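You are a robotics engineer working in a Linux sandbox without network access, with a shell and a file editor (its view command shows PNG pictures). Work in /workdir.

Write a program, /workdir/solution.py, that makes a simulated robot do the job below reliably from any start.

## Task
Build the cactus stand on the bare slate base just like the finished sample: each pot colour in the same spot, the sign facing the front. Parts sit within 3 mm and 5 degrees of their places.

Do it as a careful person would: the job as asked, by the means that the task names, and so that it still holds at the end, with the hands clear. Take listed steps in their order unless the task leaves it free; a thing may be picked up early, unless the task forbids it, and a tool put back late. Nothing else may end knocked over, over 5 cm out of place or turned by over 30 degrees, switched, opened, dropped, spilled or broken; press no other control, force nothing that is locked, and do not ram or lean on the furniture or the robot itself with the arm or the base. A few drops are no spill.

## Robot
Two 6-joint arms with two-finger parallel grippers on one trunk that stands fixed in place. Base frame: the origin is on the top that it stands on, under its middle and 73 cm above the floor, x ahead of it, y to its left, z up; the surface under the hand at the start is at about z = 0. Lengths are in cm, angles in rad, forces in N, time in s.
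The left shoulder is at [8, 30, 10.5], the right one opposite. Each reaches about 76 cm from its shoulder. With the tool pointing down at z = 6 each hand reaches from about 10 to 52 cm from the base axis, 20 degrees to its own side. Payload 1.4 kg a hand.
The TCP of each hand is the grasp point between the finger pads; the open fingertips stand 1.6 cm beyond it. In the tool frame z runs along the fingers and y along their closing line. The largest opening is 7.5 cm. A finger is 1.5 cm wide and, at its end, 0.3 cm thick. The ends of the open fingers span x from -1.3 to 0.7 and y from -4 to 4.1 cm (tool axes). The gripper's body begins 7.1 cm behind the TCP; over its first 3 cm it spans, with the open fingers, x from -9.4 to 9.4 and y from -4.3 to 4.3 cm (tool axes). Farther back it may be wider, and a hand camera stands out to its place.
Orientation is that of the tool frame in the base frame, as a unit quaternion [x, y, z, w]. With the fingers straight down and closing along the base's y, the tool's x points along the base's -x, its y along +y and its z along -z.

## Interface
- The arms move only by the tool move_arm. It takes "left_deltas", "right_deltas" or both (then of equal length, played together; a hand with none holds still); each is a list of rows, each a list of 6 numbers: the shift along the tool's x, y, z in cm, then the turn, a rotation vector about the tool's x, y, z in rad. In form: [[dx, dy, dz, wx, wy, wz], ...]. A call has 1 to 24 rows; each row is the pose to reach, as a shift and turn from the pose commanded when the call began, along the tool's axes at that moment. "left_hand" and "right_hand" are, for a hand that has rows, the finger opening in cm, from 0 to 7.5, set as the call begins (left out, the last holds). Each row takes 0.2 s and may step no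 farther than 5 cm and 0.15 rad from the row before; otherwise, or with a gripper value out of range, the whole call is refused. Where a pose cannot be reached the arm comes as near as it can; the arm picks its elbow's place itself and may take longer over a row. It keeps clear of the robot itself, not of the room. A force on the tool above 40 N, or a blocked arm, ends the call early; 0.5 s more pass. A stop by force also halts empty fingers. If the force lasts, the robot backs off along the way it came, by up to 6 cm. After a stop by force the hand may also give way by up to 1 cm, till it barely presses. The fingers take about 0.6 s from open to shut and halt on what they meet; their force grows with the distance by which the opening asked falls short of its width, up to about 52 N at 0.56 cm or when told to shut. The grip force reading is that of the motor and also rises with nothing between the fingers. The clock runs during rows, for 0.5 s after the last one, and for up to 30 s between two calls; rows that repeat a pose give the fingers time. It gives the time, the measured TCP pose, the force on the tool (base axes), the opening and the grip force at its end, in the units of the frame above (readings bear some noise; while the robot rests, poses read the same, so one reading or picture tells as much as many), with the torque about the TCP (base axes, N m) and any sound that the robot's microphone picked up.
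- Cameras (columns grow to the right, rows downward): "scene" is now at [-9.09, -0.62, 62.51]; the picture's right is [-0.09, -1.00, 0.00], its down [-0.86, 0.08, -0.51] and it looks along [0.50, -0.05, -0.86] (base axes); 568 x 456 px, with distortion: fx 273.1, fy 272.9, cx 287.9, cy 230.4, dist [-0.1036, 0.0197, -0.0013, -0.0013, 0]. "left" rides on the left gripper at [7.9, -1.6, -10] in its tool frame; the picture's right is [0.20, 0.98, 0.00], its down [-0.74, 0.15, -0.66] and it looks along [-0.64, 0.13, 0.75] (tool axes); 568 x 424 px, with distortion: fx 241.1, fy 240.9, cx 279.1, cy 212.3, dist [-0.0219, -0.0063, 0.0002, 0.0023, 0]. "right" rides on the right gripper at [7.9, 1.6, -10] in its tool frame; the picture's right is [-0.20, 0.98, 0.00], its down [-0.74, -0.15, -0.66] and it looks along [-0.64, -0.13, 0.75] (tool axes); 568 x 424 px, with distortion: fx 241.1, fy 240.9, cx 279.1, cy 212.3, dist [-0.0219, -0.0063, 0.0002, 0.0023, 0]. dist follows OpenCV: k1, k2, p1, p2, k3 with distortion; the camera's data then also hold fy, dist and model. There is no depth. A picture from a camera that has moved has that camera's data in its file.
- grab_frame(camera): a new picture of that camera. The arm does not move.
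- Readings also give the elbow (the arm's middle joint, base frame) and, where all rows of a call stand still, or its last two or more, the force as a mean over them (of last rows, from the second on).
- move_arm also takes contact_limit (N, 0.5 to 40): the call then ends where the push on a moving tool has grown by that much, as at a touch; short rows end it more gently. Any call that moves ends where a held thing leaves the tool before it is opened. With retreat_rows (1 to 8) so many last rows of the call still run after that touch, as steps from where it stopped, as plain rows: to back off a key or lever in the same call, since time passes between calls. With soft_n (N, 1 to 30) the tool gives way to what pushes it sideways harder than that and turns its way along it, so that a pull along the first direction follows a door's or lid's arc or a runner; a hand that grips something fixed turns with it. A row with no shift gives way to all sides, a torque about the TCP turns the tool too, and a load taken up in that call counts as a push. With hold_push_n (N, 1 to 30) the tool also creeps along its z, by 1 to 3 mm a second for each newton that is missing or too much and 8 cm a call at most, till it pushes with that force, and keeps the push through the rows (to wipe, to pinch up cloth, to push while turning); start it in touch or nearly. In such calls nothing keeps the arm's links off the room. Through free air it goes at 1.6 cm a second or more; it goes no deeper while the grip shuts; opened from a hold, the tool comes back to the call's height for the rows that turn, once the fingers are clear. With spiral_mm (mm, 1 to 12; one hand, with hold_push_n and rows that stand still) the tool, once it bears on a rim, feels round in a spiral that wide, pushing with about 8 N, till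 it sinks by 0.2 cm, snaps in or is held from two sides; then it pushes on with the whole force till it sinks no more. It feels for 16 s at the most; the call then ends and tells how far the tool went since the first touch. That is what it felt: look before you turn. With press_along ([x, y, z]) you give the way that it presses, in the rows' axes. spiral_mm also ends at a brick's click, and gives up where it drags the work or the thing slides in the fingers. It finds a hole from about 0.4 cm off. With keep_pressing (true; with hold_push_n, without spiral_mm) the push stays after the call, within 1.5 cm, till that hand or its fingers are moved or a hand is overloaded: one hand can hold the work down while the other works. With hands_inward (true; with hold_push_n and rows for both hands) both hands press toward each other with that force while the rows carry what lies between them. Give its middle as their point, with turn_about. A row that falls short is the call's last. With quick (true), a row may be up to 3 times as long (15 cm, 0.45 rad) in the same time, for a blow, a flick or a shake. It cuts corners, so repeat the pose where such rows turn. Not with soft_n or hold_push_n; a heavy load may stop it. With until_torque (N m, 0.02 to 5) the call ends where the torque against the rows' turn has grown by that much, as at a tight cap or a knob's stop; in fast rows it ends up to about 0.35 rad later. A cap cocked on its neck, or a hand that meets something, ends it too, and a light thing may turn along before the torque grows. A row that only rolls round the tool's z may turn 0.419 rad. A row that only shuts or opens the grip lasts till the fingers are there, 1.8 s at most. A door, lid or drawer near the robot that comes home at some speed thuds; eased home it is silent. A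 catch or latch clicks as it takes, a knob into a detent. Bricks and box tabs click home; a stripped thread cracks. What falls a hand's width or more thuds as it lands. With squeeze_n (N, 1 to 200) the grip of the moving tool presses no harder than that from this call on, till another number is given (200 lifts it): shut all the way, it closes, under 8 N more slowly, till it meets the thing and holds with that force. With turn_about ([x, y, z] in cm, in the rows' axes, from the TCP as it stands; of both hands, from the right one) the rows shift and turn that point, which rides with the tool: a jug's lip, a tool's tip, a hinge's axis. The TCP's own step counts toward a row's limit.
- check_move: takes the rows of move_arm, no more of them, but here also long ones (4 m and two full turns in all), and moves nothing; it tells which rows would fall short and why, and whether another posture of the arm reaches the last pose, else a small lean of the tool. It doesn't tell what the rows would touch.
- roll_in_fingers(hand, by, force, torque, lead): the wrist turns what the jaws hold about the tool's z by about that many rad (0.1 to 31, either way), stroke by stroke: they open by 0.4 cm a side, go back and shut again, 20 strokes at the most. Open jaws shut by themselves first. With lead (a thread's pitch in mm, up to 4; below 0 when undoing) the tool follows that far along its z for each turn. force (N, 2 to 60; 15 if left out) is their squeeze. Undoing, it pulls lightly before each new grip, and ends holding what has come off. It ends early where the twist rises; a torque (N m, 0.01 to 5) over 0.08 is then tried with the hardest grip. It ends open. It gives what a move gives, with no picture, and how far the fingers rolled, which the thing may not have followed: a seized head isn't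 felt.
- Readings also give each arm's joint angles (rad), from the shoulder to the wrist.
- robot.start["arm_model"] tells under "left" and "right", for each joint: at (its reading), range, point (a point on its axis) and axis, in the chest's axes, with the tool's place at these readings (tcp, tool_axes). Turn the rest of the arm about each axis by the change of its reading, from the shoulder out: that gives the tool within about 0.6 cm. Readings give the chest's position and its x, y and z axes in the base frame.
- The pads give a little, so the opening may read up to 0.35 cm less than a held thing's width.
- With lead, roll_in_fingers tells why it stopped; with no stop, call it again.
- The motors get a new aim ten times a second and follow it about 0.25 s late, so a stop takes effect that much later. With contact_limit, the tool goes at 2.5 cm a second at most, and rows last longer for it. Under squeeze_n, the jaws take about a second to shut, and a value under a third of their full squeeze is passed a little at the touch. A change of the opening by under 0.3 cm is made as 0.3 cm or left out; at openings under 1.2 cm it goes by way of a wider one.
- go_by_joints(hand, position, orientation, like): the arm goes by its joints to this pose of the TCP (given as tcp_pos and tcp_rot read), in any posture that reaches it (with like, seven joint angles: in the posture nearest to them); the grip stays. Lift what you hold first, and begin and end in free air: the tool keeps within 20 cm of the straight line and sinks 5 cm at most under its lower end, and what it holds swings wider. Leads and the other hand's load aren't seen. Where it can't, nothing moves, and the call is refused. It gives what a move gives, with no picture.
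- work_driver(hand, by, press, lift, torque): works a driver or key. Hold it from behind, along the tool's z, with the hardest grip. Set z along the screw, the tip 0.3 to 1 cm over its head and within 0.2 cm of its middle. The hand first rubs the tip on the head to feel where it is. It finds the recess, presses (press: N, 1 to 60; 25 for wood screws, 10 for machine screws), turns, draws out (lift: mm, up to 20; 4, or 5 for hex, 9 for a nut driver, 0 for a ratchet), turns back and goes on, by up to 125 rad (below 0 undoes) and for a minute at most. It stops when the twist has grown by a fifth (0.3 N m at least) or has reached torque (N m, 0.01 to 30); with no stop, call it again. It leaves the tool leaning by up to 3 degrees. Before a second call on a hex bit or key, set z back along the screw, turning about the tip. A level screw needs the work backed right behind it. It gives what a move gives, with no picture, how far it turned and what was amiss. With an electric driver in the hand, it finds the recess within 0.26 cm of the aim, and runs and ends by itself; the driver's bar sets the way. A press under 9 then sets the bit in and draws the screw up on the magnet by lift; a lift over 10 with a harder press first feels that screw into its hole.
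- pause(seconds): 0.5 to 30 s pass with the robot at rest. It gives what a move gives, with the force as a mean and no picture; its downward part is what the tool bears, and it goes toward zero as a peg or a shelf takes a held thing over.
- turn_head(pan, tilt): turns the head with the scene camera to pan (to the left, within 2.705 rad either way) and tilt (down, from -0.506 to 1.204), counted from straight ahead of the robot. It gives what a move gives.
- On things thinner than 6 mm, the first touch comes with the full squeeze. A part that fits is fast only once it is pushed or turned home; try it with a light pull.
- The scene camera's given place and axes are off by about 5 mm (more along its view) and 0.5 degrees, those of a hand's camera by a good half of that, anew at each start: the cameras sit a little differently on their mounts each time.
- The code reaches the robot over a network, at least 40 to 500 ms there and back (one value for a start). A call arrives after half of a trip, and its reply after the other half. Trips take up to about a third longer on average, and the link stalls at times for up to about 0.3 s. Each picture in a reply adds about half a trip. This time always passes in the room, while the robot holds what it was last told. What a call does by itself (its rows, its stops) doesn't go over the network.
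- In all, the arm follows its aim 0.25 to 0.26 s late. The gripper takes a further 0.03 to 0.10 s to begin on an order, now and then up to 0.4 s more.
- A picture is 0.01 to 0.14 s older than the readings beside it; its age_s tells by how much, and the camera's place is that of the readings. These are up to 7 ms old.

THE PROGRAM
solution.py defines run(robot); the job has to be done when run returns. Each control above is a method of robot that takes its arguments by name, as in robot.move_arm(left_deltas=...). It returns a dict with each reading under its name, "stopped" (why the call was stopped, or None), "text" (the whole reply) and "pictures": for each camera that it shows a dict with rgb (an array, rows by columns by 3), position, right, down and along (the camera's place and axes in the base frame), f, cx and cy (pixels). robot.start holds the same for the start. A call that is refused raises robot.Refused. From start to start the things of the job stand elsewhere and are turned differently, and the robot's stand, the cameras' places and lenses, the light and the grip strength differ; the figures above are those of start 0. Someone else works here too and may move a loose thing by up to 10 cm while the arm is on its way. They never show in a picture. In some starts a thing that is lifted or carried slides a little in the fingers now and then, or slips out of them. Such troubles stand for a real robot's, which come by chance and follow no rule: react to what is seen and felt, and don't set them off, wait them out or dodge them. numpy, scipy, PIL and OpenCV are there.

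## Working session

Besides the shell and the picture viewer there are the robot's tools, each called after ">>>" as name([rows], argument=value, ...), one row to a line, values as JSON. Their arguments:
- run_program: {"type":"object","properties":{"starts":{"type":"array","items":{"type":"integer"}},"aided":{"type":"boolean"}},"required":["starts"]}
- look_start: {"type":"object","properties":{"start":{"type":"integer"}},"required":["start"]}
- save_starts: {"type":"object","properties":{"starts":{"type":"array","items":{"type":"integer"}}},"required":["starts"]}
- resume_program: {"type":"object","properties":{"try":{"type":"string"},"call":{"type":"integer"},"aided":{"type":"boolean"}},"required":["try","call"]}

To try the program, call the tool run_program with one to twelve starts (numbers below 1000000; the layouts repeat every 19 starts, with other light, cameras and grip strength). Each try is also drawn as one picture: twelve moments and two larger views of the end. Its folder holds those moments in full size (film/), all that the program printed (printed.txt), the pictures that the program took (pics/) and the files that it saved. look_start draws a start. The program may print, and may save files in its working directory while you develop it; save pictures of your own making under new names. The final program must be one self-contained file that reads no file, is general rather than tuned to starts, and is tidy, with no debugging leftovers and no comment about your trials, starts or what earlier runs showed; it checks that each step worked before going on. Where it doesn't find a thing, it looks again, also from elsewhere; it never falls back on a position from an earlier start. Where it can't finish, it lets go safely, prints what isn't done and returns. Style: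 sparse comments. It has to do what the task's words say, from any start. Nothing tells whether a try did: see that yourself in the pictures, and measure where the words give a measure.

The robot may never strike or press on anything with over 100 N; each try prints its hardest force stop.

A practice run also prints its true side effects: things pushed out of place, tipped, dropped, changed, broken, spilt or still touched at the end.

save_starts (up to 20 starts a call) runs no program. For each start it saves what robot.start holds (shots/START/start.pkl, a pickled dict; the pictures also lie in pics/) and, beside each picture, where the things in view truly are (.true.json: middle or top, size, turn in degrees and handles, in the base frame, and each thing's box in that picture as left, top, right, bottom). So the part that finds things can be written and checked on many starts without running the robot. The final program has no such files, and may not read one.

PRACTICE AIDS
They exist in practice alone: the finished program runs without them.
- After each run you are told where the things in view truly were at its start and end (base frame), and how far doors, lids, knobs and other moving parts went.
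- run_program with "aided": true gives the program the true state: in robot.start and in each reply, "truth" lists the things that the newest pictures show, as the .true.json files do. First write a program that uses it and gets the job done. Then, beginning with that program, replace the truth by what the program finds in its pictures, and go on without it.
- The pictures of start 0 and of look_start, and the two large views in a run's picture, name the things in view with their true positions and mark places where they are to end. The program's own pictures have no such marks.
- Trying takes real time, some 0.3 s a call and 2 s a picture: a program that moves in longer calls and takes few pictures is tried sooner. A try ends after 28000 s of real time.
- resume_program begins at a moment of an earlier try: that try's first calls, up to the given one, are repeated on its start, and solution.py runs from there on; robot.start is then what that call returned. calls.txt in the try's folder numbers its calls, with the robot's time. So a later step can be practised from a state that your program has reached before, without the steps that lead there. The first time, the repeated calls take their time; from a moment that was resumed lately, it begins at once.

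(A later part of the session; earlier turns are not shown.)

```bash
cd /workdir && cat src/c_vision.py src/c_visionz.py
```

```text
# ---------------------------------------------------------------- fitting shapes to pictures

class View:
    def __init__(self, pic):
        self.rgb = np.ascontiguousarray(pic["rgb"][..., :3]).astype(np.float32)
        self.h, self.w = self.rgb.shape[:2]
        self.f = np.array([pic["f"], pic.get("fy", pic["f"])], float)
        self.c = np.array([pic["cx"], pic["cy"]], float)
        self.dist = np.array(pic.get("dist", np.zeros(5)), float)
        self.told = pose(pic["position"], frame(pic["right"], pic["down"], pic["along"]))
        self.T = self.told.copy()

    def pixels(self, Q):
        """Pixels of points in the camera's frame; far off the picture if they are behind it."""
        z = np.maximum(Q[..., 2], 1e-3)
        x, y = Q[..., 0] / z, Q[..., 1] / z
        k1, k2, p1, p2, k3 = self.dist
        r = np.minimum(x * x + y * y, 3.0)
        g = 1 + r * (k1 + r * (k2 + r * k3))
        u = x * g + 2 * p1 * x * y + p2 * (r + 2 * x * x)
        v = y * g + 2 * p2 * x * y + p1 * (r + 2 * y * y)
        uv = np.stack([u, v], -1) * self.f + self.c
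        return np.where((Q[..., 2:] > 0.5) & (r[..., None] < 3.0), uv, -1e4)

    def project(self, P):
        return self.pixels(apply(inv(self.T), P))

    def rays(self, uv):
        K = np.array([[self.f[0], 0, self.c[0]], [0, self.f[1], self.c[1]], [0, 0, 1]])
        n = cv2.undistortPoints(np.asarray(uv, float).reshape(-1, 1, 2), K, self.dist)[:, 0]
        return unit(np.c_[n, np.ones(len(n))]) @ self.T[:3, :3].T

    def on_level(self, uv, z):
        d = self.rays(uv)
        return self.T[:3, 3] + d * ((z - self.T[2, 3]) / d[:, 2])[:, None]

    def inside(self, uv, edge=3):
        return (uv[..., 0] > edge) & (uv[..., 0] < self.w - 1 - edge) & \
               (uv[..., 1] > edge) & (uv[..., 1] < self.h - 1 - edge)

    def sample(self, uv, image=None):
        image = self.rgb if image is None else image
        m = np.asarray(uv, np.float32).reshape(-1, 2)
        n = len(m)
        m = np.pad(m, ((0, -n % 512 or 512), (0, 0))).reshape(-1, 512, 2)
        out = cv2.remap(image, m, None, cv2.INTER_LINEAR, borderMode=cv2.BORDER_REPLICATE)
        return out.reshape((-1,) + image.shape[2:])[:n].reshape(np.shape(uv)[:-1] + image.shape[2:])


class Body:
    """A shape at a pose in the room, or in the camera's frame if it rides with the hand."""

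    def __init__(self, shape, T, info=None, rides=False, name=""):
        self.shape, self.T, self.info, self.rides, self.name = shape, T, info, rides, name
        self.seen = self.shown = 0
        self.tint = None

    def in_camera(self, view):
        return self.T if self.rides else inv(view.T) @ self.T

    def in_room(self, view):
        return view.T @ self.T if self.rides else self.T


def hidden(view, Q, bodies, own=None, margin=0.1):
    """Which of the points Q (camera's frame) lie behind one of the bodies."""
    out = np.zeros(len(Q), bool)
    for b in bodies:
        if not len(b.shape.planes) or not len(Q):
            continue
        M = inv(b.in_camera(view))
        grow = -0.02 if b is own else margin + b.shape.halo
        d = apply(M, Q) - M[:3, 3]
        length = np.linalg.norm(d, axis=1)
        to = b.shape.centre - M[:3, 3]
        near = np.linalg.norm(np.cross(d, to), axis=1) < (b.shape.radius + 2 * abs(grow)) * length
        idx = np.flatnonzero(near & ~out)
        if not len(idx):
            continue
        N, off = b.shape.planes[..., :3], b.shape.planes[..., 3]
        start = N @ M[:3, 3] + off - grow
        slope = np.einsum("spk,nk->nsp", N, d[idx])
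        slope = np.where(np.abs(slope) < 1e-9, 1e-9, slope)
        t = -start / slope
        enter = np.where(slope < 0, t, 0).max(2)
        leave = np.where(slope > 0, t, 9).min(2)
        stop = 1 - (0.03 if b is own else 2.5 * grow) / length[idx]
        out[idx] = ((enter < leave) & (enter < stop[:, None])).any(1)
    return out


def outline(view, body, bodies, margin=0.1):
    """The body's edge points that the view shows: places, tangents, outward ways and kinds."""
    C = body.in_camera(view)
    eye = inv(C)[:3, 3]
    P, D, N1, N2, kind, ids = body.shape.points(eye)
    look = unit(eye - P)
    f1, f2 = (N1 * look).sum(1), (N2 * look).sum(1)
    front, both = np.maximum(f1, f2) > 0.04, np.minimum(f1, f2) > 0.03
    keep = np.select([kind == SOLID, kind == LIMB], [front, front & (np.minimum(f1, f2) < -0.02)], f1 > 0.15)
    first = ((f1 >= f2) | ((kind != SOLID) & (kind != LIMB)))[:, None]
    face, out = np.where(first, N1, N2), np.where(first, N2, N1)
    out = unit(out - (out * face).sum(1)[:, None] * face)
    kind = np.where((kind == SOLID) & both, CREASE, np.where(kind == RIM, SOLID, kind))
    depth = np.linalg.norm(eye - P, axis=1)
    Q = apply(C, P)
    uv = view.pixels(Q)
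    along = (view.pixels(Q + 0.01 * D @ C[:3, :3].T) - uv) / 0.01
    keep &= view.inside(uv) & (np.linalg.norm(along, axis=1) > 0.25 * view.f[0] / depth)
    idx = np.flatnonzero(keep)
    idx = idx[~hidden(view, Q[idx], bodies, body, margin)]
    P, Q, uv, along = P[idx], Q[idx], uv[idx], along[idx]
    size = np.linalg.norm(along, axis=1) * body.shape.step
    t = unit(along)
    n = np.c_[t[:, 1], -t[:, 0]]
    away = view.pixels(Q + 0.01 * out[idx] @ C[:3, :3].T) - uv
    n *= np.where((away * n).sum(1) < 0, -1, 1)[:, None]
    return dict(P=P, uv=uv, t=t, n=n, kind=kind[idx], size=size, ids=ids[idx])


def own_colour(view, body, e):
    """The body's colour as this camera shows it, as a unit vector."""
    m = unit(body.shape.colour)
    k = e["kind"] <= DARK
    c = view.sample(e["uv"][k] - 2.5 * e["n"][k])
    c = unit(c[c.sum(1) > 90])
    for width in (0.13, 0.08, 0.06):
        near = c[np.linalg.norm(c - m, axis=1) < width]
        if len(near) >= 8:
            m = unit(np.median(near, 0))
    return m


def edge_strength(view, body, e, reach):
    """How much each place across each edge point looks like that edge."""
    s = np.arange(-reach - 3, reach + 3.01, 0.5)
    uv = e["uv"][:, None] + s[None, :, None] * e["n"][:, None]
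    side = e["t"][:, None] * np.clip(e["size"] / 3, 0.5, 1.5)[:, None, None]
    I = (view.sample(uv) + view.sample(uv + side) + view.sample(uv - side)) / 3
    G = ndimage.gaussian_filter1d(I, 1.6, axis=1, order=1) * 2
    I = ndimage.gaussian_filter1d(I, 1.6, axis=1)
    m = own_colour(view, body, e)
    off = I - (I @ m)[..., None] * m
    angle = np.linalg.norm(off, axis=2) / (np.linalg.norm(I, axis=2) + 15)
    inner, outer = np.roll(angle, 4, 1), np.roll(angle, -4, 1)
    mine = 1 / (1 + (inner / 0.09) ** 4)
    rise = (G * unit(np.roll(off, -5, 1) - np.roll(off, 5, 1))).sum(2)
    bright = G @ m
    shade = 0.5 * np.abs(bright) * mine / (1 + (outer / 0.12) ** 4)
    kind, middle = e["kind"][:, None], len(s) // 2
    e["blank"] = (e["kind"] <= CREASE) & (np.maximum(inner, outer)[:, middle] < 0.08)
    S = np.select(
        [kind == SOLID, kind == CREASE, kind == DARK, kind == WARM],
        [np.maximum(2.5 * rise * mine * np.clip((outer - inner) / 0.04, 0, 1), 0.6 * shade),
         shade,
         -bright * mine,
         1.5 * (G @ np.array([0.7, 0.0, -0.7]))],
        np.linalg.norm(G, axis=2))
    S = np.where(view.inside(uv, 1), np.maximum(S, 0), 0)
    return s[6:-6], S[:, 6:-6]


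def edge_offsets(s, S, width):
    peak = (S[:, 1:-1] >= S[:, :-2]) & (S[:, 1:-1] > S[:, 2:])
    score = np.where(peak, np.minimum(S[:, 1:-1], 25 + 0.2 * S[:, 1:-1]), 0) * np.exp(-0.5 * (s[1:-1] / width) ** 2)
    k = score.argmax(1) + 1
    i = np.arange(len(S))
    a, b, c = S[i, k - 1], S[i, k], S[i, k + 1]
    frac = 0.5 * (a - c) / np.minimum(a - 2 * b + c, -1e-6)
    return s[k] + 0.5 * np.clip(frac, -0.5, 0.5), np.where(score.max(1) > 0, b, 0)


def edge_slopes(view, body, e):
    """Pixels that each edge point moves outward per nudge of the body and of the camera."""
    C = body.in_camera(view)
    Q = apply(C, e["P"])
    g = np.stack([((view.pixels(Q + 0.001 * a) - e["uv"]) * e["n"]).sum(1) for a in np.eye(3)], 1) / 0.001
    gb = g @ C[:3, :3]
    return np.c_[gb, np.cross(e["P"], gb)], -np.c_[g, np.cross(Q, g)]


def fit(view, bodies, others=(), cam_info=None, reaches=(8, 5, 3, 2, 2), origin=None):
    """Moves the camera (if cam_info is given) and the bodies that have an info onto the picture's edges."""
    everything = list(bodies) + list(others)
    free = [b for b in bodies if b.info is not None]
    n = 6 * len(free) + 6
    means = [view.T.copy()] + [b.T.copy() for b in free]
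    if origin is not None:
        means[int(cam_info is None)] = origin
    prior = np.zeros((n, n))
    for k, info in enumerate([np.eye(6) * 1e12 if cam_info is None else cam_info] + [b.info for b in free]):
        prior[6 * k:6 * k + 6, 6 * k:6 * k + 6] = info
    H = prior
    for reach in reaches:
        rows, offs, weights, owners = [], [], [], []
        for b in bodies:
            e = outline(view, b, everything, 0.06 + 0.02 * reach)
            b.shown, b.seen, b.edges = len(e["P"]), 0, e
            if not b.shown:
                continue
            d, strength = edge_offsets(*edge_strength(view, b, e, reach), 0.6 * reach + 0.3)
            Jb, Jc = edge_slopes(view, b, e)
            J = np.zeros((len(d), n))
            if not b.rides:
                J[:, :6] = Jc
            if b in free:
                k = 6 + 6 * free.index(b)
                J[:, k:k + 6] = Jb
            w = np.where(strength > 2.5, strength ** 2 / (strength ** 2 + 64), 0) * np.minimum(e["size"] / 3, 1.5)
            e["d"], e["w"] = d, w * np.where(e["kind"] == CREASE, 0.5, 1)
            rows.append(J), offs.append(d), weights.append(e["w"]), owners.append(b)
        if not rows:
            break
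        J, d, w = np.vstack(rows), np.concatenate(offs), np.concatenate(weights)
        back = np.concatenate([gap(T, M) for T, M in zip([view.T] + [b.T for b in free], means)])
        x = np.zeros(n)
        for scale in np.array([1, 0.7, 0.5, 0.35, 0.3, 0.25, 0.25]) * reach:
            W = w / (1 + ((d - J @ x) / scale) ** 2) ** 2 / (0.3 * reach) ** 2
            H = prior + J.T @ (J * W[:, None])
            x = np.linalg.solve(H, J.T @ (W * d) + prior @ back)
        view.T = nudge(view.T, x[:6])
        for k, b in enumerate(free):
            b.T = nudge(b.T, x[6 * k + 6:6 * k + 12])
        for b, Jb in zip(owners, rows):
            e = b.edges
            e["d"] = e["d"] - Jb @ x
            e["good"] = (np.abs(e["d"]) < 0.9) & (e["w"] > 0)
            b.seen = int(e["good"].sum())
            b.shown = len(Jb) - int(0.6 * (e["blank"] & ~e["good"]).sum())
    cov = np.linalg.inv(H)
    view.cov = cov[:6, :6]
    for k, b in enumerate(free):
        b.cov = cov[6 * k + 6:6 * k + 12, 6 * k + 6:6 * k + 12]


def seek(view, bodies, others, info, move_camera, reach=24, rounds=2):
    """Coarse search for the camera's pose, or the first body's, within what info allows."""
    rng = np.random.default_rng(0)
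    everything = list(bodies) + list(others)
    start = (view.T if move_camera else bodies[0].T).copy()
    for _ in range(rounds):
        Js, Ss = [], []
        for b in bodies:
            e = outline(view, b, everything, 0.25)
            if len(e["P"]):
                s, S = edge_strength(view, b, e, reach)
                Js.append(edge_slopes(view, b, e)[1 if move_camera else 0])
                Ss.append(S / (S + 10) * np.minimum(e["size"] / 3, 1.5)[:, None])
        if not Js:
            return
        J, S = np.vstack(Js), np.vstack(Ss)
        pick = rng.permutation(len(J))[:300]
        J, S = J[pick], S[pick]
        back = gap(view.T if move_camera else bodies[0].T, start)
        mean, cov = np.zeros(6), np.linalg.inv(info)
        for blur in np.geomspace(reach / 5, 0.8, 7):
            B = np.pad(ndimage.gaussian_filter1d(S, 2 * blur, axis=1) * (1 + blur / 1.5), ((0, 0), (1, 1)))
            X = rng.multivariate_normal(mean, cov, 1200, method="cholesky")
            k = np.clip(np.round((X @ J.T + reach) * 2).astype(int) + 1, 0, B.shape[1] - 1)
            score = B[np.arange(len(J)), k].sum(1) - 0.5 * np.einsum("ni,ij,nj->n", X - back, info, X - back)
            best = X[np.argsort(-score)[:30]]
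            mean = best[:10].mean(0)
            cov = 1.5 * np.cov(best.T) + 0.05 * cov
        if move_camera:
            view.T = nudge(view.T, mean)
        else:
            bodies[0].T = nudge(bodies[0].T, mean)
        reach = max(8, reach // 2)


def match(bodies):
    return sum(b.seen for b in bodies) / max(sum(b.shown for b in bodies), 1)


def search(view, bodies, others, info, move_camera, enough=0.8, tries=6, reach=24):
    """Fits the camera or the first body, from more and more starting points; gives the best match."""
    rng = np.random.default_rng(1)
    holder = view if move_camera else bodies[0]
    start, best = holder.T.copy(), (-1, None)
    if not move_camera:
        holder.info = info
    for k in range(tries + 1):
        holder.T = nudge(start, rng.multivariate_normal(np.zeros(6), np.linalg.inv(info)) * (k > 1))
        if k:
            seek(view, bodies, others, info, move_camera, reach, 2 + (reach > 30))
        fit(view, bodies, others, info if move_camera else None, origin=start)
        best = max(best, (match(bodies) * min(1, sum(b.shown for b in bodies) / 30), holder.T), key=lambda b: b[0])
        if best[0] >= enough:
            return best[0]
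    holder.T = best[1]
    fit(view, bodies, others, info if move_camera else None, (2, 2), start)
    return best[0]


# ---------------------------------------------------------------- finding things on the table

LIGHT, WARMTH, GREENNESS, REDNESS = (0.3, 0.4, 0.3), (1, 0, -1), (-0.5, 1, -0.5), (1, -1, 0)


def probes(hue, contrast, points, *ways, signed=True):
    """Pairs of places, the first of which has that much more of a hue than the second."""
    return [(hue, contrast, signed, np.array(p, float), np.add(p, way)) for p in points for way in ways]


def border(hue, contrast, x, y, z, width, signed=True):
    out = []
    for s in (1, -1):
        across, along = np.linspace(0.7 - y, y - 0.7, int(y / 1.2) + 1), np.linspace(0.7 - x, x - 0.7, int(x / 1.5) + 2)
        out += probes(hue, contrast, [(s * (x - width), v, z) for v in across], (2 * s * width, 0, 0), signed=signed)
        out += probes(hue, contrast, [(u, s * (y - width), z) for u in along], (0, 2 * s * width, 0), signed=signed)
    return out


def stand_pattern(panels=(), levels=()):
    """A base with panels on these sides and boards on these levels."""
    out = 2 * probes(WARMTH, 0.25, [(-5.67, y, BASE_TOP) for y in (-3, -1.5, 0, 1.5, 3)], 1.1 * EX)
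    slots = [(x, s * SLOT_Y, BASE_TOP) for x in (-2.3, -0.4, 1.6, 3.5) for s in (1, -1) if s not in panels]
    out += probes(LIGHT, -0.3, slots, 0.9 * EY, -0.9 * EY)
    out += [p for p in border(WARMTH, 0.25, 6.3, 7.5, BASE_TOP, 0.9, False) if not levels or p[3][0] < -3]
    for k, s in itertools.product(levels, (1, -1)):
        x, z = STEP_X[k] + SLOT_X, STEP_Z[k] + BASE_TOP + BOARD_TOP
        out += probes(GREENNESS, 0.15, [(x + u, s * 6.4, z) for u in (-1, 1)], s * EY)
        out += probes(GREENNESS, 0.15, [(x - 1, s * y, z) for y in (0.5, 4.4)], -2.2 * EX)
        out += probes(GREENNESS, 0.1, [(x + 1, s * 4.4, z)], EX)
    return out


def board_pattern():
    pockets = probes(GREENNESS, -0.12, [(0, y, BOARD_TOP) for y in (POCKET_Y, -POCKET_Y)], 1.6 * EY, -1.6 * EY)
    return pockets + border(GREENNESS, 0.15, 1.5, 6.8, BOARD_TOP, 0.45)


def rack_pattern():
    out = border(REDNESS, 0.2, 4.6, 4.6, RACK_TOP, 0.6)
    for (x, z), s in itertools.product(zip(STEP_X[:2], STEP_Z), (1, -1)):
        out += 2 * probes(LIGHT, 0.2, [(x, s * RACK_Y, RACK_TOP + z + 0.4)], -2 * s * EY)
    return out


def holder_pattern():
    out = probes(REDNESS, 0.25, [(-0.9, y, 0.85) for y in np.linspace(-7, 7, 8)], -1.4 * EX)
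    out += probes(REDNESS, 0.1, [(-0.9, y, 0.85) for y in np.linspace(-4, 4, 6)], (0.7, 0, 1.1))
    for s in (1, -1):
        out += probes(REDNESS, 0.25, [(x, s * 7.3, 0.85) for x in (-0.6, 0, 0.6)], s * EY)
        out += probes(REDNESS, 0.25, [(0, s * y, 3.0) for y in (3, 6)], 1.2 * EX)
    return out + probes(LIGHT, -0.2, [(-0.2, 0, 1.7)], 3.7 * EY, -3.7 * EY)


class Chart:
    """A picture laid flat on level planes, so that a pattern can be tried at every place at once."""
    CELL, EDGE = 0.25, 44

    def __init__(self, view, x=(3, 66), y=(-50, 40)):
        self.view, self.log = view, np.log(cv2.GaussianBlur(view.rgb, (0, 0), 0.5) + 12)
        axes = [np.arange(low / self.CELL - self.EDGE, high / self.CELL + self.EDGE) * self.CELL for low, high in (x, y)]
        self.grid, self.levels = np.stack(np.meshgrid(*axes, [0.0], indexing="ij"), -1)[:, :, 0], {}

    def level(self, z, hue=None):
        if (z, hue) not in self.levels:
            if hue is None:
                uv = self.view.project(self.grid + z * EZ)
                self.levels[z, hue] = self.view.sample(uv, self.log) * self.view.inside(uv, 0)[..., None]
            else:
                self.levels[z, hue] = self.level(z) @ np.float32(hue)
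        return self.levels[z, hue]

    def at(self, p, hue=None):
        i, j = np.round(p[:2] / self.CELL).astype(int) + self.EDGE
        level = self.level(round(p[2], 1), hue)
        return level[i:i + len(level) - 2 * self.EDGE, j:j + level.shape[1] - 2 * self.EDGE]

    def peaks(self, score, yaw, apart, least):
        score = cv2.GaussianBlur(score, (0, 0), 0.7)
        top = np.argwhere((score == ndimage.maximum_filter(score, int(2 * apart / self.CELL))) & (score > least))
        found = [(score[i, j], flat_pose(*self.grid[i + self.EDGE, j + self.EDGE, :2], yaw[i, j])) for i, j in top]
        return sorted(found, key=lambda f: -f[0])

    def find(self, pattern, span, least):
        """Likely poses of a pattern that is turned by up to span degrees, with their scores, the best first."""
        yaws, scores = np.arange(-span, span + 1, 3) * DEG, []
        for yaw in yaws:
            R, score = rot(EZ * yaw), 0
            for hue, contrast, signed, p, q in pattern:
                d = (self.at(R @ p, hue) - self.at(R @ q, hue)) * np.float32(1 / contrast)
                score = score + np.tanh(d if signed else np.abs(d))
            scores.append(score / len(pattern))
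        return self.peaks(np.max(scores, 0), yaws[np.argmax(scores, 0)], 1.5, least)

    def find_pots(self, least):
        """Discs with a green middle that stand out from the bare table or mat all round."""
        def differ(a, b):
            hues = np.float32([LIGHT, WARMTH, GREENNESS]).T * np.float32([0.6, 0.7, 2])
            return np.sort(np.linalg.norm((a - b) @ hues, axis=-1), 0)

        rim, near, far = (np.array([self.at(p) for p in circle(0, 0, z, r, 12)])
                          for z, r in ((1.8, 0.75), (1.5, 1.8), (1.5, 2.8)))
        plant = (self.at(2.2 * EZ) + self.at(2.6 * EZ)) / 2
        green = np.tanh(np.sort((plant - rim) @ np.float32(GREENNESS), 0)[3] / 0.1)
        edged = np.tanh(differ(rim, near)[2] / 0.25)
        tinted = np.tanh(np.abs(near @ np.float32(WARMTH)).mean(0) / 0.3)
        busy = np.tanh(differ(near, far)[:8].mean(0) / 0.1)
        score = (green + edged + 1.2 * tinted - 0.8 * busy) / 3
        return self.peaks(score, np.zeros_like(score), 1.6, least)


def pot_tint(view, pot):
    """The colour of a pot's near wall, as numbers that lie close together for pots of one colour."""
    eye = inv(pot.in_camera(view))[:3, 3]
    P = [(r * np.cos(a), r * np.sin(a), z) for a in np.arctan2(eye[1], eye[0]) + np.linspace(-0.7, 0.7, 7)
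         for r, z in ((0.8, 0.8), (0.83, 1.0), (1.0, 1.5), (1.0, 1.65))]
    colour = np.log(view.sample(view.project(apply(pot.in_room(view), P))) + 12)
    return np.median(colour @ np.array([LIGHT, WARMTH, REDNESS]).T, 0) * [0.7, 0.7, 1]
```

```bash
cd /workdir && cat src/f_calib.py src/g_note.py src/h_bench.py src/i_survey.py
```

```text
# ---------------------------------------------------------------- calibration

def looking_at(arm, target, axes, span, below=20 * DEG):
    """Tool pose whose camera has the target at that span, below the fingers."""
    ray = axes @ arm.mount[:3, :3] @ np.array([0, -np.sin(below), np.cos(below)])
    return pose(target - span * ray - axes @ arm.mount[:3, 3], axes)


def seat_camera(arm, views):
    """Finds where the camera sits, from how it shows the fingers."""
    found = []
    for view in views:
        fingers = arm.fingers()
        if search(view, [fingers], (), spread(0.3, 0.05), False, 0.7, 2, 14) > 0.5:
            found.append(fingers.T[:3, 3])
    if found:
        arm.mount = inv(pose(np.median(found, 0), arm.mount[:3, :3].T))


class Calibration:
    """Fits an arm's errors to where its camera was seen to be over the base."""
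    NOISE = np.diag(np.r_[[0.04] * 3, [0.12 * DEG] * 3] ** 2)

    def __init__(self, arm, base):
        self.arm, self.base, self.shots, self.H = arm, base.copy(), [], np.diag(1 / UNUSUAL ** 2)

    def slopes(self, q):
        T, *near = [inv(self.base) @ self.arm.tool_at(q, self.arm.errors + d) @ self.arm.mount
                    for d in np.eye(25, 24, -1) * 1e-5]
        return T, np.array([gap(T, N) for N in near]).T / 1e-5

    def doubt(self, q):
        J = self.slopes(q)[1]
        return J @ np.linalg.solve(self.H, J.T) + self.NOISE

    def choose(self, candidates, count):
        slopes, H, chosen = [self.slopes(q)[1] for q in candidates], self.H.copy(), []
        W = np.linalg.inv(self.NOISE)
        for _ in range(min(count, len(candidates))):
            gain = [-np.inf if k in chosen else np.linalg.slogdet(H + J.T @ W @ J)[1] for k, J in enumerate(slopes)]
            chosen.append(int(np.argmax(gain)))
            H += slopes[chosen[-1]].T @ W @ slopes[chosen[-1]]
        return [candidates[k] for k in chosen]

    def add(self, camera, cov):
        self.shots.append((self.arm.q, camera, np.linalg.inv(cov + self.NOISE)))
        for again in (0, 1, 1):
            self.H, pull, self.misfits = np.diag(1 / UNUSUAL ** 2), (USUAL - self.arm.errors) / UNUSUAL ** 2, []
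            for q, seen, W in self.shots:
                T, J = self.slopes(q)
                e = gap(T, seen)
                self.misfits.append(np.sqrt(e @ W @ e))
                W = W / (1 + (self.misfits[-1] / 8) ** 2 * again)
                self.H, pull = self.H + J.T @ W @ J, pull + J.T @ W @ e
            self.arm.errors = self.arm.errors + np.linalg.solve(self.H, pull)


#DEBUG>
import pickle, time
np.set_printoptions(precision=2, suppress=True, linewidth=200)
LOG = []; STEPS = []; OUT = open('log.txt', 'w')
def note(tag, arm=None, view=None, bodies=(), **kw):
    rec = dict(tag=tag, kw=kw, arm=arm and arm.name)
    if arm is not None:
        rec.update(q=arm.q.copy(), aim=arm.aim.copy(), tool=arm.tool, mount=arm.mount.copy(), width=arm.width, play=arm.play.copy(), errors=arm.errors.copy(), force=arm.force, torque=arm.torque, motor=arm.motor.copy())
    if view is not None:
        rec.update(rgb=view.rgb.astype(np.uint8), cam=(view.f, view.c, view.dist, view.told, view.T.copy()),
                   bodies=[(b.name, b.T.copy(), b.rides, b.seen, b.shown) for b in bodies], load=arm and arm.load and (arm.load.name, arm.load.T.copy()))
    LOG.append(rec)
    def f(v):
        try: return np.array2string(np.asarray(v, float).round(2), separator=',').replace(' ', '')
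        except Exception: return str(v)
    print(len(LOG) - 1, tag, arm.name[0] if arm else '', *[f'{k}={f(v)}' for k, v in kw.items()], file=OUT, flush=True)
def dump():
    pickle.dump(LOG, open('log.pkl', 'wb')); pickle.dump(STEPS, open('steps.pkl', 'wb'))
#<DEBUG


# ---------------------------------------------------------------- the bench: what is where, and getting about

class Bench:
    def __init__(self, robot):
        self.robot = robot
        self.arms = self.left, self.right = Arm(robot, "left"), Arm(robot, "right")
        self.things, self.built, self.calibrated = {}, {}, []
        self.furniture = [Body(post_shape(2.3, 70), pose(R=rot(-0.145 * EY))), Body(post_shape(4.5, 5), pose())]
        for arm in self.arms:
            foot = flat_pose(*arm.points[0, :2], 0)
            self.furniture += [Body(post_shape(5.5, 18), foot), Body(block_shape((-4, 4), (-10, 10), (0, 0.5)), foot)]

    @property
    def base(self):
        return self.things["base"]

    def loose(self, shape):
        return [b for b in self.things.values() if b.shape is shape and b not in self.built.values()]

    def obstacles(self, *skip):
        return self.furniture + [b for b in self.things.values() if b not in skip]

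    def other(self, arm):
        return self.arms[arm is self.left]

    def travel(self, arm, goal, margin=1.5, opening=None, alone=True):
        """Goes to joint angles around everything known; if alone, the other arm is parked first."""
        if alone:
            self.park(self.other(arm))
        load = arm.load and (arm.load.shape, arm.mount @ arm.load.T)
        bodies = self.obstacles() + [self.other(arm).as_body()]
        corners = route(arm, arm.q, goal, bodies, max(arm.width, opening or 0), load, margin)
        if corners is None:
            raise Trouble(f"no free way for the {arm.name} hand")
        if not arm.aim_known:
            arm.jump(arm.motor)
        arm.follow(resample(arm, corners, *((2.5, 0.09) if load else (3.5, 0.11))), opening)

    def vantage(self, arm, subjects, spans, hiders=(), margin=2.5):
        """Joint angles at which the camera, with open fingers, tells most about where the subjects are."""
        partner = self.other(arm).as_body()
        fingers = Body(gripper_shape(arm.side, 7.5), inv(arm.mount), rides=True)
        scene = list(dict.fromkeys([fingers, partner, *subjects, *hiders, *self.things.values()]))
        centre = np.mean([apply(b.T, b.shape.centre) for b in subjects], 0)
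        away, view, best = centre - arm.points[0], copy.copy(arm.lens), (np.inf, None)
        for turn, lean, span in itertools.product(range(-100, 101, 20), (15, 30, 45), spans):
            axes = tool_axes(np.arctan2(away[1], away[0]) + turn * DEG, lean * DEG)
            q, off = arm.solve(looking_at(arm, centre, axes, span, 16 * DEG), margin=0.08)
            if off > 3 or clearance(arm, q, self.obstacles(), 7.5, floor=3) < margin \
                    or clearance(arm, q, [partner], 7.5) < 5:
                continue
            view.T, cost = arm.tool_at(q) @ arm.mount, 0.002 * np.abs(q - arm.q).max()
            for b in subjects:
                e = outline(view, b, scene, 0.5)
                J = edge_slopes(view, b, e)[0] * (np.minimum(e["size"] / 3, 1.5) * np.where(e["kind"] == CREASE, 0.2, 1))[:, None] ** 0.5
                doubt = np.diag(np.linalg.inv(J.T @ J + spread(1, 10)))
                cost += np.sqrt(doubt[:3].sum() + 16 * doubt[3:].sum() * (b.shape is not POT))
            best = min(best, (cost, q), key=lambda b: b[0])
        return best[1]

    @staticmethod
    def rest(arm):
        return np.array([-0.85, -0.35, 1.75, 1.45, 1.57, 0.0])

    def park(self, arm):
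        if np.abs(arm.q - self.rest(arm)).max() > 0.2:
            self.travel(arm, self.rest(arm), 2.0, alone=False)

    def clear_view(self):
        for arm in self.arms:
            back = arm.solve(pose(arm.points[0] * [1, 1, 0] + [22, 0, 15], tool_axes(0, 5 * DEG)), arm.q)[0]
            arm.follow(resample(arm, [arm.q, back, self.rest(arm)], 3.5, 0.11))
            arm.jump(self.rest(arm))

    def calibrate(self, arm):
        base = self.things["base"]
        cal, centre = Calibration(arm, base.T), apply(base.T, BASE_TOP * EZ)
        away = centre - arm.points[0]
        heading, candidates = np.arctan2(away[1], away[0]), []
        for turn, lean, bend, span in itertools.product((0, -45, 45, -95, 95), (-10, 10, 30), (5, 25, 40), (19, 25)):
            axes = rot(EZ * heading) @ rot(-EY * bend * DEG) @ tool_axes(turn * DEG, lean * DEG)
            goal = looking_at(arm, centre, axes, span)
            if goal[2, 3] > 7:
                q, off = arm.solve(goal, margin=0.1)
                if off < 0.1 and clearance(arm, q, self.obstacles(), 7.5, floor=2.5) > 3:
                    candidates.append(q)
        plan, views = cal.choose(candidates, 8), []
        while plan:
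            q = plan.pop(int(np.argmin([np.abs(q - arm.q).max() for q in plan])))
            self.travel(arm, q, 3.0, 7.5)
            view = arm.picture()
            if not views:
                seat_camera(arm, [view])
                view.T = arm.tool @ arm.mount
            views.append(view)
            info = np.linalg.inv(cal.doubt(arm.q) * 1.5 + np.linalg.inv(spread(0.1, 0.3)))
            others = [arm.fingers()] + [b for b in self.things.values() if b is not base]
            score = search(view, [base], others, info, True, 0.85, 12, 24 if len(cal.shots) > 2 else 48)
            if score > 0.7:
                cal.add(inv(base.T) @ view.T, view.cov)
            note("calibrate", arm, view, [base], score=score, misfits=cal.shots and cal.misfits)
        if len(cal.shots) < 4:
            raise Trouble("the base isn't where it was seen")
        self.calibrated.append(arm)


# ---------------------------------------------------------------- finding the parts and reading the sample

POT_PLACES = [("pot", level, side) for level in (2, 1, 0) for side in (1, -1)]
PLACES = [("panel", 1), ("panel", -1), ("board", 0), ("board", 1), ("board", 2)] + POT_PLACES + [("sign",)]


def pocket(stand, place):
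    _, level, side = place
    return nudge(stand, [SLOT_X + STEP_X[level], side * POCKET_Y, BASE_TOP + STEP_Z[level] + BOARD_TOP - POCKET, 0, 0, 0])


def apart(A, B):
    return np.linalg.norm(A[:2, 3] - B[:2, 3])


class Survey(Bench):
    def __init__(self, robot):
        super().__init__(robot)
        self.count, self.wanted, self.empty = 0, {}, []

    def add(self, name, shape, T):
        if shape in (PANEL, BOARD, POT):
            self.count += 1
            name = f"{name} {self.count}"
        body = self.things[name] = Body(shape, T, name=name)
        return body

    def due(self, what):
        return [place for place in PLACES if place[0] == what and place not in self.built]

    def overviews(self):
        """Pictures of the table from more and more places."""
        for arm in self.arms:
            self.park(arm)
        for pan, tilt in ((-0.15, 0.95), (-0.45, 0.85), (0.2, 1.05)):
            self.robot.turn_head(pan=pan, tilt=tilt)
            yield View(self.robot.grab_frame(camera="scene")["pictures"]["scene"]), []
        for arm, turn in itertools.product(self.calibrated, (0, 40, 75)):
            axes = tool_axes(arm.side * turn * DEG, 30 * DEG)
            self.travel(arm, arm.solve(pose(arm.points[0] * [1, 1, 0] + 22 * rot(EZ * arm.side * turn * DEG)[:, 0] + 27 * EZ, axes))[0], 2.5, 7.5)
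            yield arm.picture(), [arm.fingers()]

    @staticmethod
    def covered(view, point, bodies):
        return not view.inside(view.project(point), 8) or hidden(view, apply(inv(view.T), [point]), bodies)[0]

    def chart_fixtures(self, chart):
        if "rack" not in self.things:
            for _, T in chart.find(rack_pattern(), 40, 0.58)[:1]:
                self.add("rack", RACK, T)
                self.furniture.append(Body(block_shape((5.5, 30), (14, 60), (0, 45)), T))
                for y in (RACK_Y, -RACK_Y):
                    self.add("panel", PANEL, nudge(T, [0, y, RACK_TOP, 0, 0, 0]))
        if "holder" not in self.things:
            for _, T in chart.find(holder_pattern(), 40, 0.62)[:1]:
                self.add("holder", HOLDER, T)
                self.add("sign", SIGN, shifted(T, HOLDER_FLOOR * EZ))

    def chart_base(self, chart):
        panels, levels = ([place[1] for place in self.built if place[0] == what] for what in ("panel", "board"))
        for score, T in chart.find(stand_pattern(panels, levels), 60, 0.45 if self.built else 0.68):
            if "base" not in self.things:
                self.add("base", BASE, T)
            elif apart(T, self.base.T) > 13 or "sample" in self.things and apart(T, self.things["sample"].T) < 6:
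                continue
            elif apart(T, self.base.T) > 1.5 or abs(yaw_of(inv(T) @ self.base.T)) > 6 * DEG:
                shift = T @ inv(self.base.T)
                for b in [self.base, *self.built.values()]:
                    b.T = shift @ b.T
            else:
                return
            if not self.built:
                search(chart.view, [self.base], (), spread([0.3, 0.3, 0.01], [0.01, 0.01, 2]), False, 0.6, 0)
                self.base.info = None
            return

    def chart_loose(self, view, hiders, name, shape, found, count):
        """Takes the best finds as the loose parts of a kind; what was known of one that hasn't moved is kept."""
        hiders = hiders + [arm.as_body() for arm in self.arms if not hiders]
        old = self.loose(shape)
        kept = [b for b in old if self.covered(view, b.T[:3, 3] + EZ, hiders + [o for o in self.things.values() if o not in old])]
        for b in old:
            if b not in kept:
                del self.things[b.name]
        for _, T in found:
            top = T[:3, 3] + (POT_TOP if shape is POT else BOARD_TOP) * EZ
            if len(kept) < count and not self.covered(view, top, hiders + list(self.things.values())) \
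                    and distance(np.r_[T[:3, 3], 0.8][None], self.obstacles()) > 0 \
                    and all(s is not shape or apart(T, E) > 1.5 for s, E in self.empty):
                same = [b for b in old if b not in kept and apart(b.T, T) < 1.5 and
                        (shape is POT or abs(np.sin(yaw_of(inv(T) @ b.T))) < 0.15)]
                kept.append(same[0] if same else self.add(name, shape, T))
                self.things[kept[-1].name] = kept[-1]

    def chart_sample(self, chart):
        known = [b for b in self.things.values() if b.shape not in (SAMPLE, POT)]
        for _, T in chart.find(stand_pattern((1, -1), (0, 1, 2)), 60, 0.42):
            if distance(np.c_[apply(T, circle(0, 0, 0.5, 4, 8)), np.ones(8)], known) > 0:
                if "sample" not in self.things or apart(T, self.things["sample"].T) > 2:
                    self.add("sample", SAMPLE, T)
                return

    def survey(self, *needs):
        """Looks over the table until the needed things are there: names, or shapes that places are due for."""
        for view, hiders in self.overviews():
            chart, boards = Chart(view), len(self.due("board")) - self.holding(BOARD)
            self.chart_fixtures(chart)
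            self.chart_base(chart)
            found = chart.find(board_pattern(), 90, 0.42)
            self.chart_loose(view, hiders, "board", BOARD, [f for f in found if f[0] > 0.49], boards)
            self.chart_sample(chart)
            self.chart_loose(view, hiders, "board", BOARD, found, boards)
            pots = len(self.due("pot")) - self.holding(POT)
            self.chart_loose(view, hiders, "pot", POT, chart.find_pots(0.45), pots and pots + 3)
            note("survey", None, view, [b for b in self.things.values()], things=[(b.name, *b.T[:2, 3].round(1).tolist(), round(yaw_of(b.T) / DEG)) for b in self.things.values()])  #DEBUG
            missing = [name for name in needs if name not in self.things]
            missing += ["a board"] * (len(self.loose(BOARD)) < boards) + ["a pot"] * (len(self.loose(POT)) < pots)
            if not missing:
                return
        raise Trouble(f"{' and '.join(missing)} can't be found")

    def holding(self, shape):
        return sum(bool(arm.load) and arm.load.shape is shape for arm in self.arms)

    def nearest_arms(self, T):
        return sorted(self.arms, key=lambda arm: np.linalg.norm(T[:2, 3] - arm.points[0, :2]))

    def face(self, stand, skip=0):
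        """Puts a hand's camera before a stand, and gives that arm."""
        found = []
        for arm, turn, lean, span in itertools.product(self.calibrated, (0, 15, -15, 30, -30), (30, 22, 38), (26, 31)):
            axes = tool_axes(yaw_of(stand) + turn * DEG, lean * DEG)
            q, off = arm.solve(looking_at(arm, apply(stand, 7.5 * EZ), axes, span, 22 * DEG), margin=0.08)
            if off < 1 and clearance(arm, q, self.obstacles(), 7.5, floor=4) > 3:
                found.append((abs(turn) / 15 + abs(lean - 30) / 8 + span / 4 + abs(q[0]), arm, q))
        if not found:
            raise Trouble("no hand can look at the stand from the front")
        _, arm, q = sorted(found, key=lambda f: f[0])[min(3 * skip, len(found) - 1)]
        self.travel(arm, q, 2.5, 7.5)
        return arm

    def read_sample(self):
        """Notes which colour of pot stands in each place."""
        for attempt in range(4):
            sample = self.things["sample"]
            arm = self.face(sample.T, attempt)
            view, before = arm.picture(), sample.T
            score = search(view, [sample], [arm.fingers()], spread([1, 1, 0.3], [0.7, 0.7, 3.5]), False, 0.8, 8, 32)
            sample.info = None
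            pots = [Body(POT, pocket(sample.T, place), name="pot") for place in POT_PLACES]
            tints = np.array([pot_tint(view, pot) for pot in pots])
            note("sample", arm, view, [sample] + pots, score=score, d=gap(before, sample.T), tints=tints)  #DEBUG
            if score > 0.6 and pdist(tints).min() > 0.2:
                self.wanted = dict(zip(POT_PLACES, tints))
                return
            sample.T = before
            self.survey("sample")
        raise Trouble("the sample can't be read")

    def inspect_pots(self):
        """Looks closely at what may be pots, for their colours, until there are enough."""
        for _ in range(12):
            known = [b for b in self.loose(POT) if b.tint is not None]
            pending = [b for b in self.loose(POT) if b.tint is None]
            if len(known) >= len(self.due("pot")) - self.holding(POT):
                for b in pending:
                    del self.things[b.name]
                return
            if not pending:
                self.survey()
                continue
            group = [b for b in pending[:6 - len(known)] if apart(b.T, pending[0].T) < 11] or pending[:1]
            for arm in self.nearest_arms(pending[0].T):
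                q = self.vantage(arm, group, (20, 25))
                if q is not None:
                    self.travel(arm, q, 2.0, 7.5)
                    self.inspect(arm, pending)
                    break
            if pending[0].tint is None:
                self.empty.append((POT, self.things.pop(pending[0].name).T))
        raise Trouble("not all pots can be found")

    def inspect(self, arm, pots):
        view = arm.picture()
        for pot in pots:
            before, others = pot.T, [arm.fingers()] + [b for b in self.things.values() if b is not pot]
            near = np.linalg.norm(pot.in_camera(view)[:3, 3]) < 33
            if near and len(outline(view, pot, others, 0.5)["P"]) > 0.85 * len(POT.points(inv(pot.in_camera(view))[:3, 3])[0]):
                score = search(view, [pot], others, spread([0.6, 0.6, 0.1], [0.1, 0.1, 0.01]), False, 0.8, 4, 20)
                note("inspect " + pot.name, arm, view, [pot], score=score, d=gap(before, pot.T)[:3], tint=pot_tint(view, pot))  #DEBUG
                pot.info = None
                if score > 0.68 and all(apart(pot.T, b.T) > 1.8 for b in self.loose(POT) if b.tint is not None):
                    pot.tint = pot_tint(view, pot)
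                else:
                    pot.T = before

    def pot_for(self, place):
        """The loose pot that matches the sample's pot in that place."""
        self.inspect_pots()
        places, pots = self.due("pot"), self.loose(POT)
        rows, columns = linear_sum_assignment(cdist([self.wanted[p] for p in places], [b.tint for b in pots]) ** 2)
        return pots[columns[list(rows).index(places.index(place))]]
```

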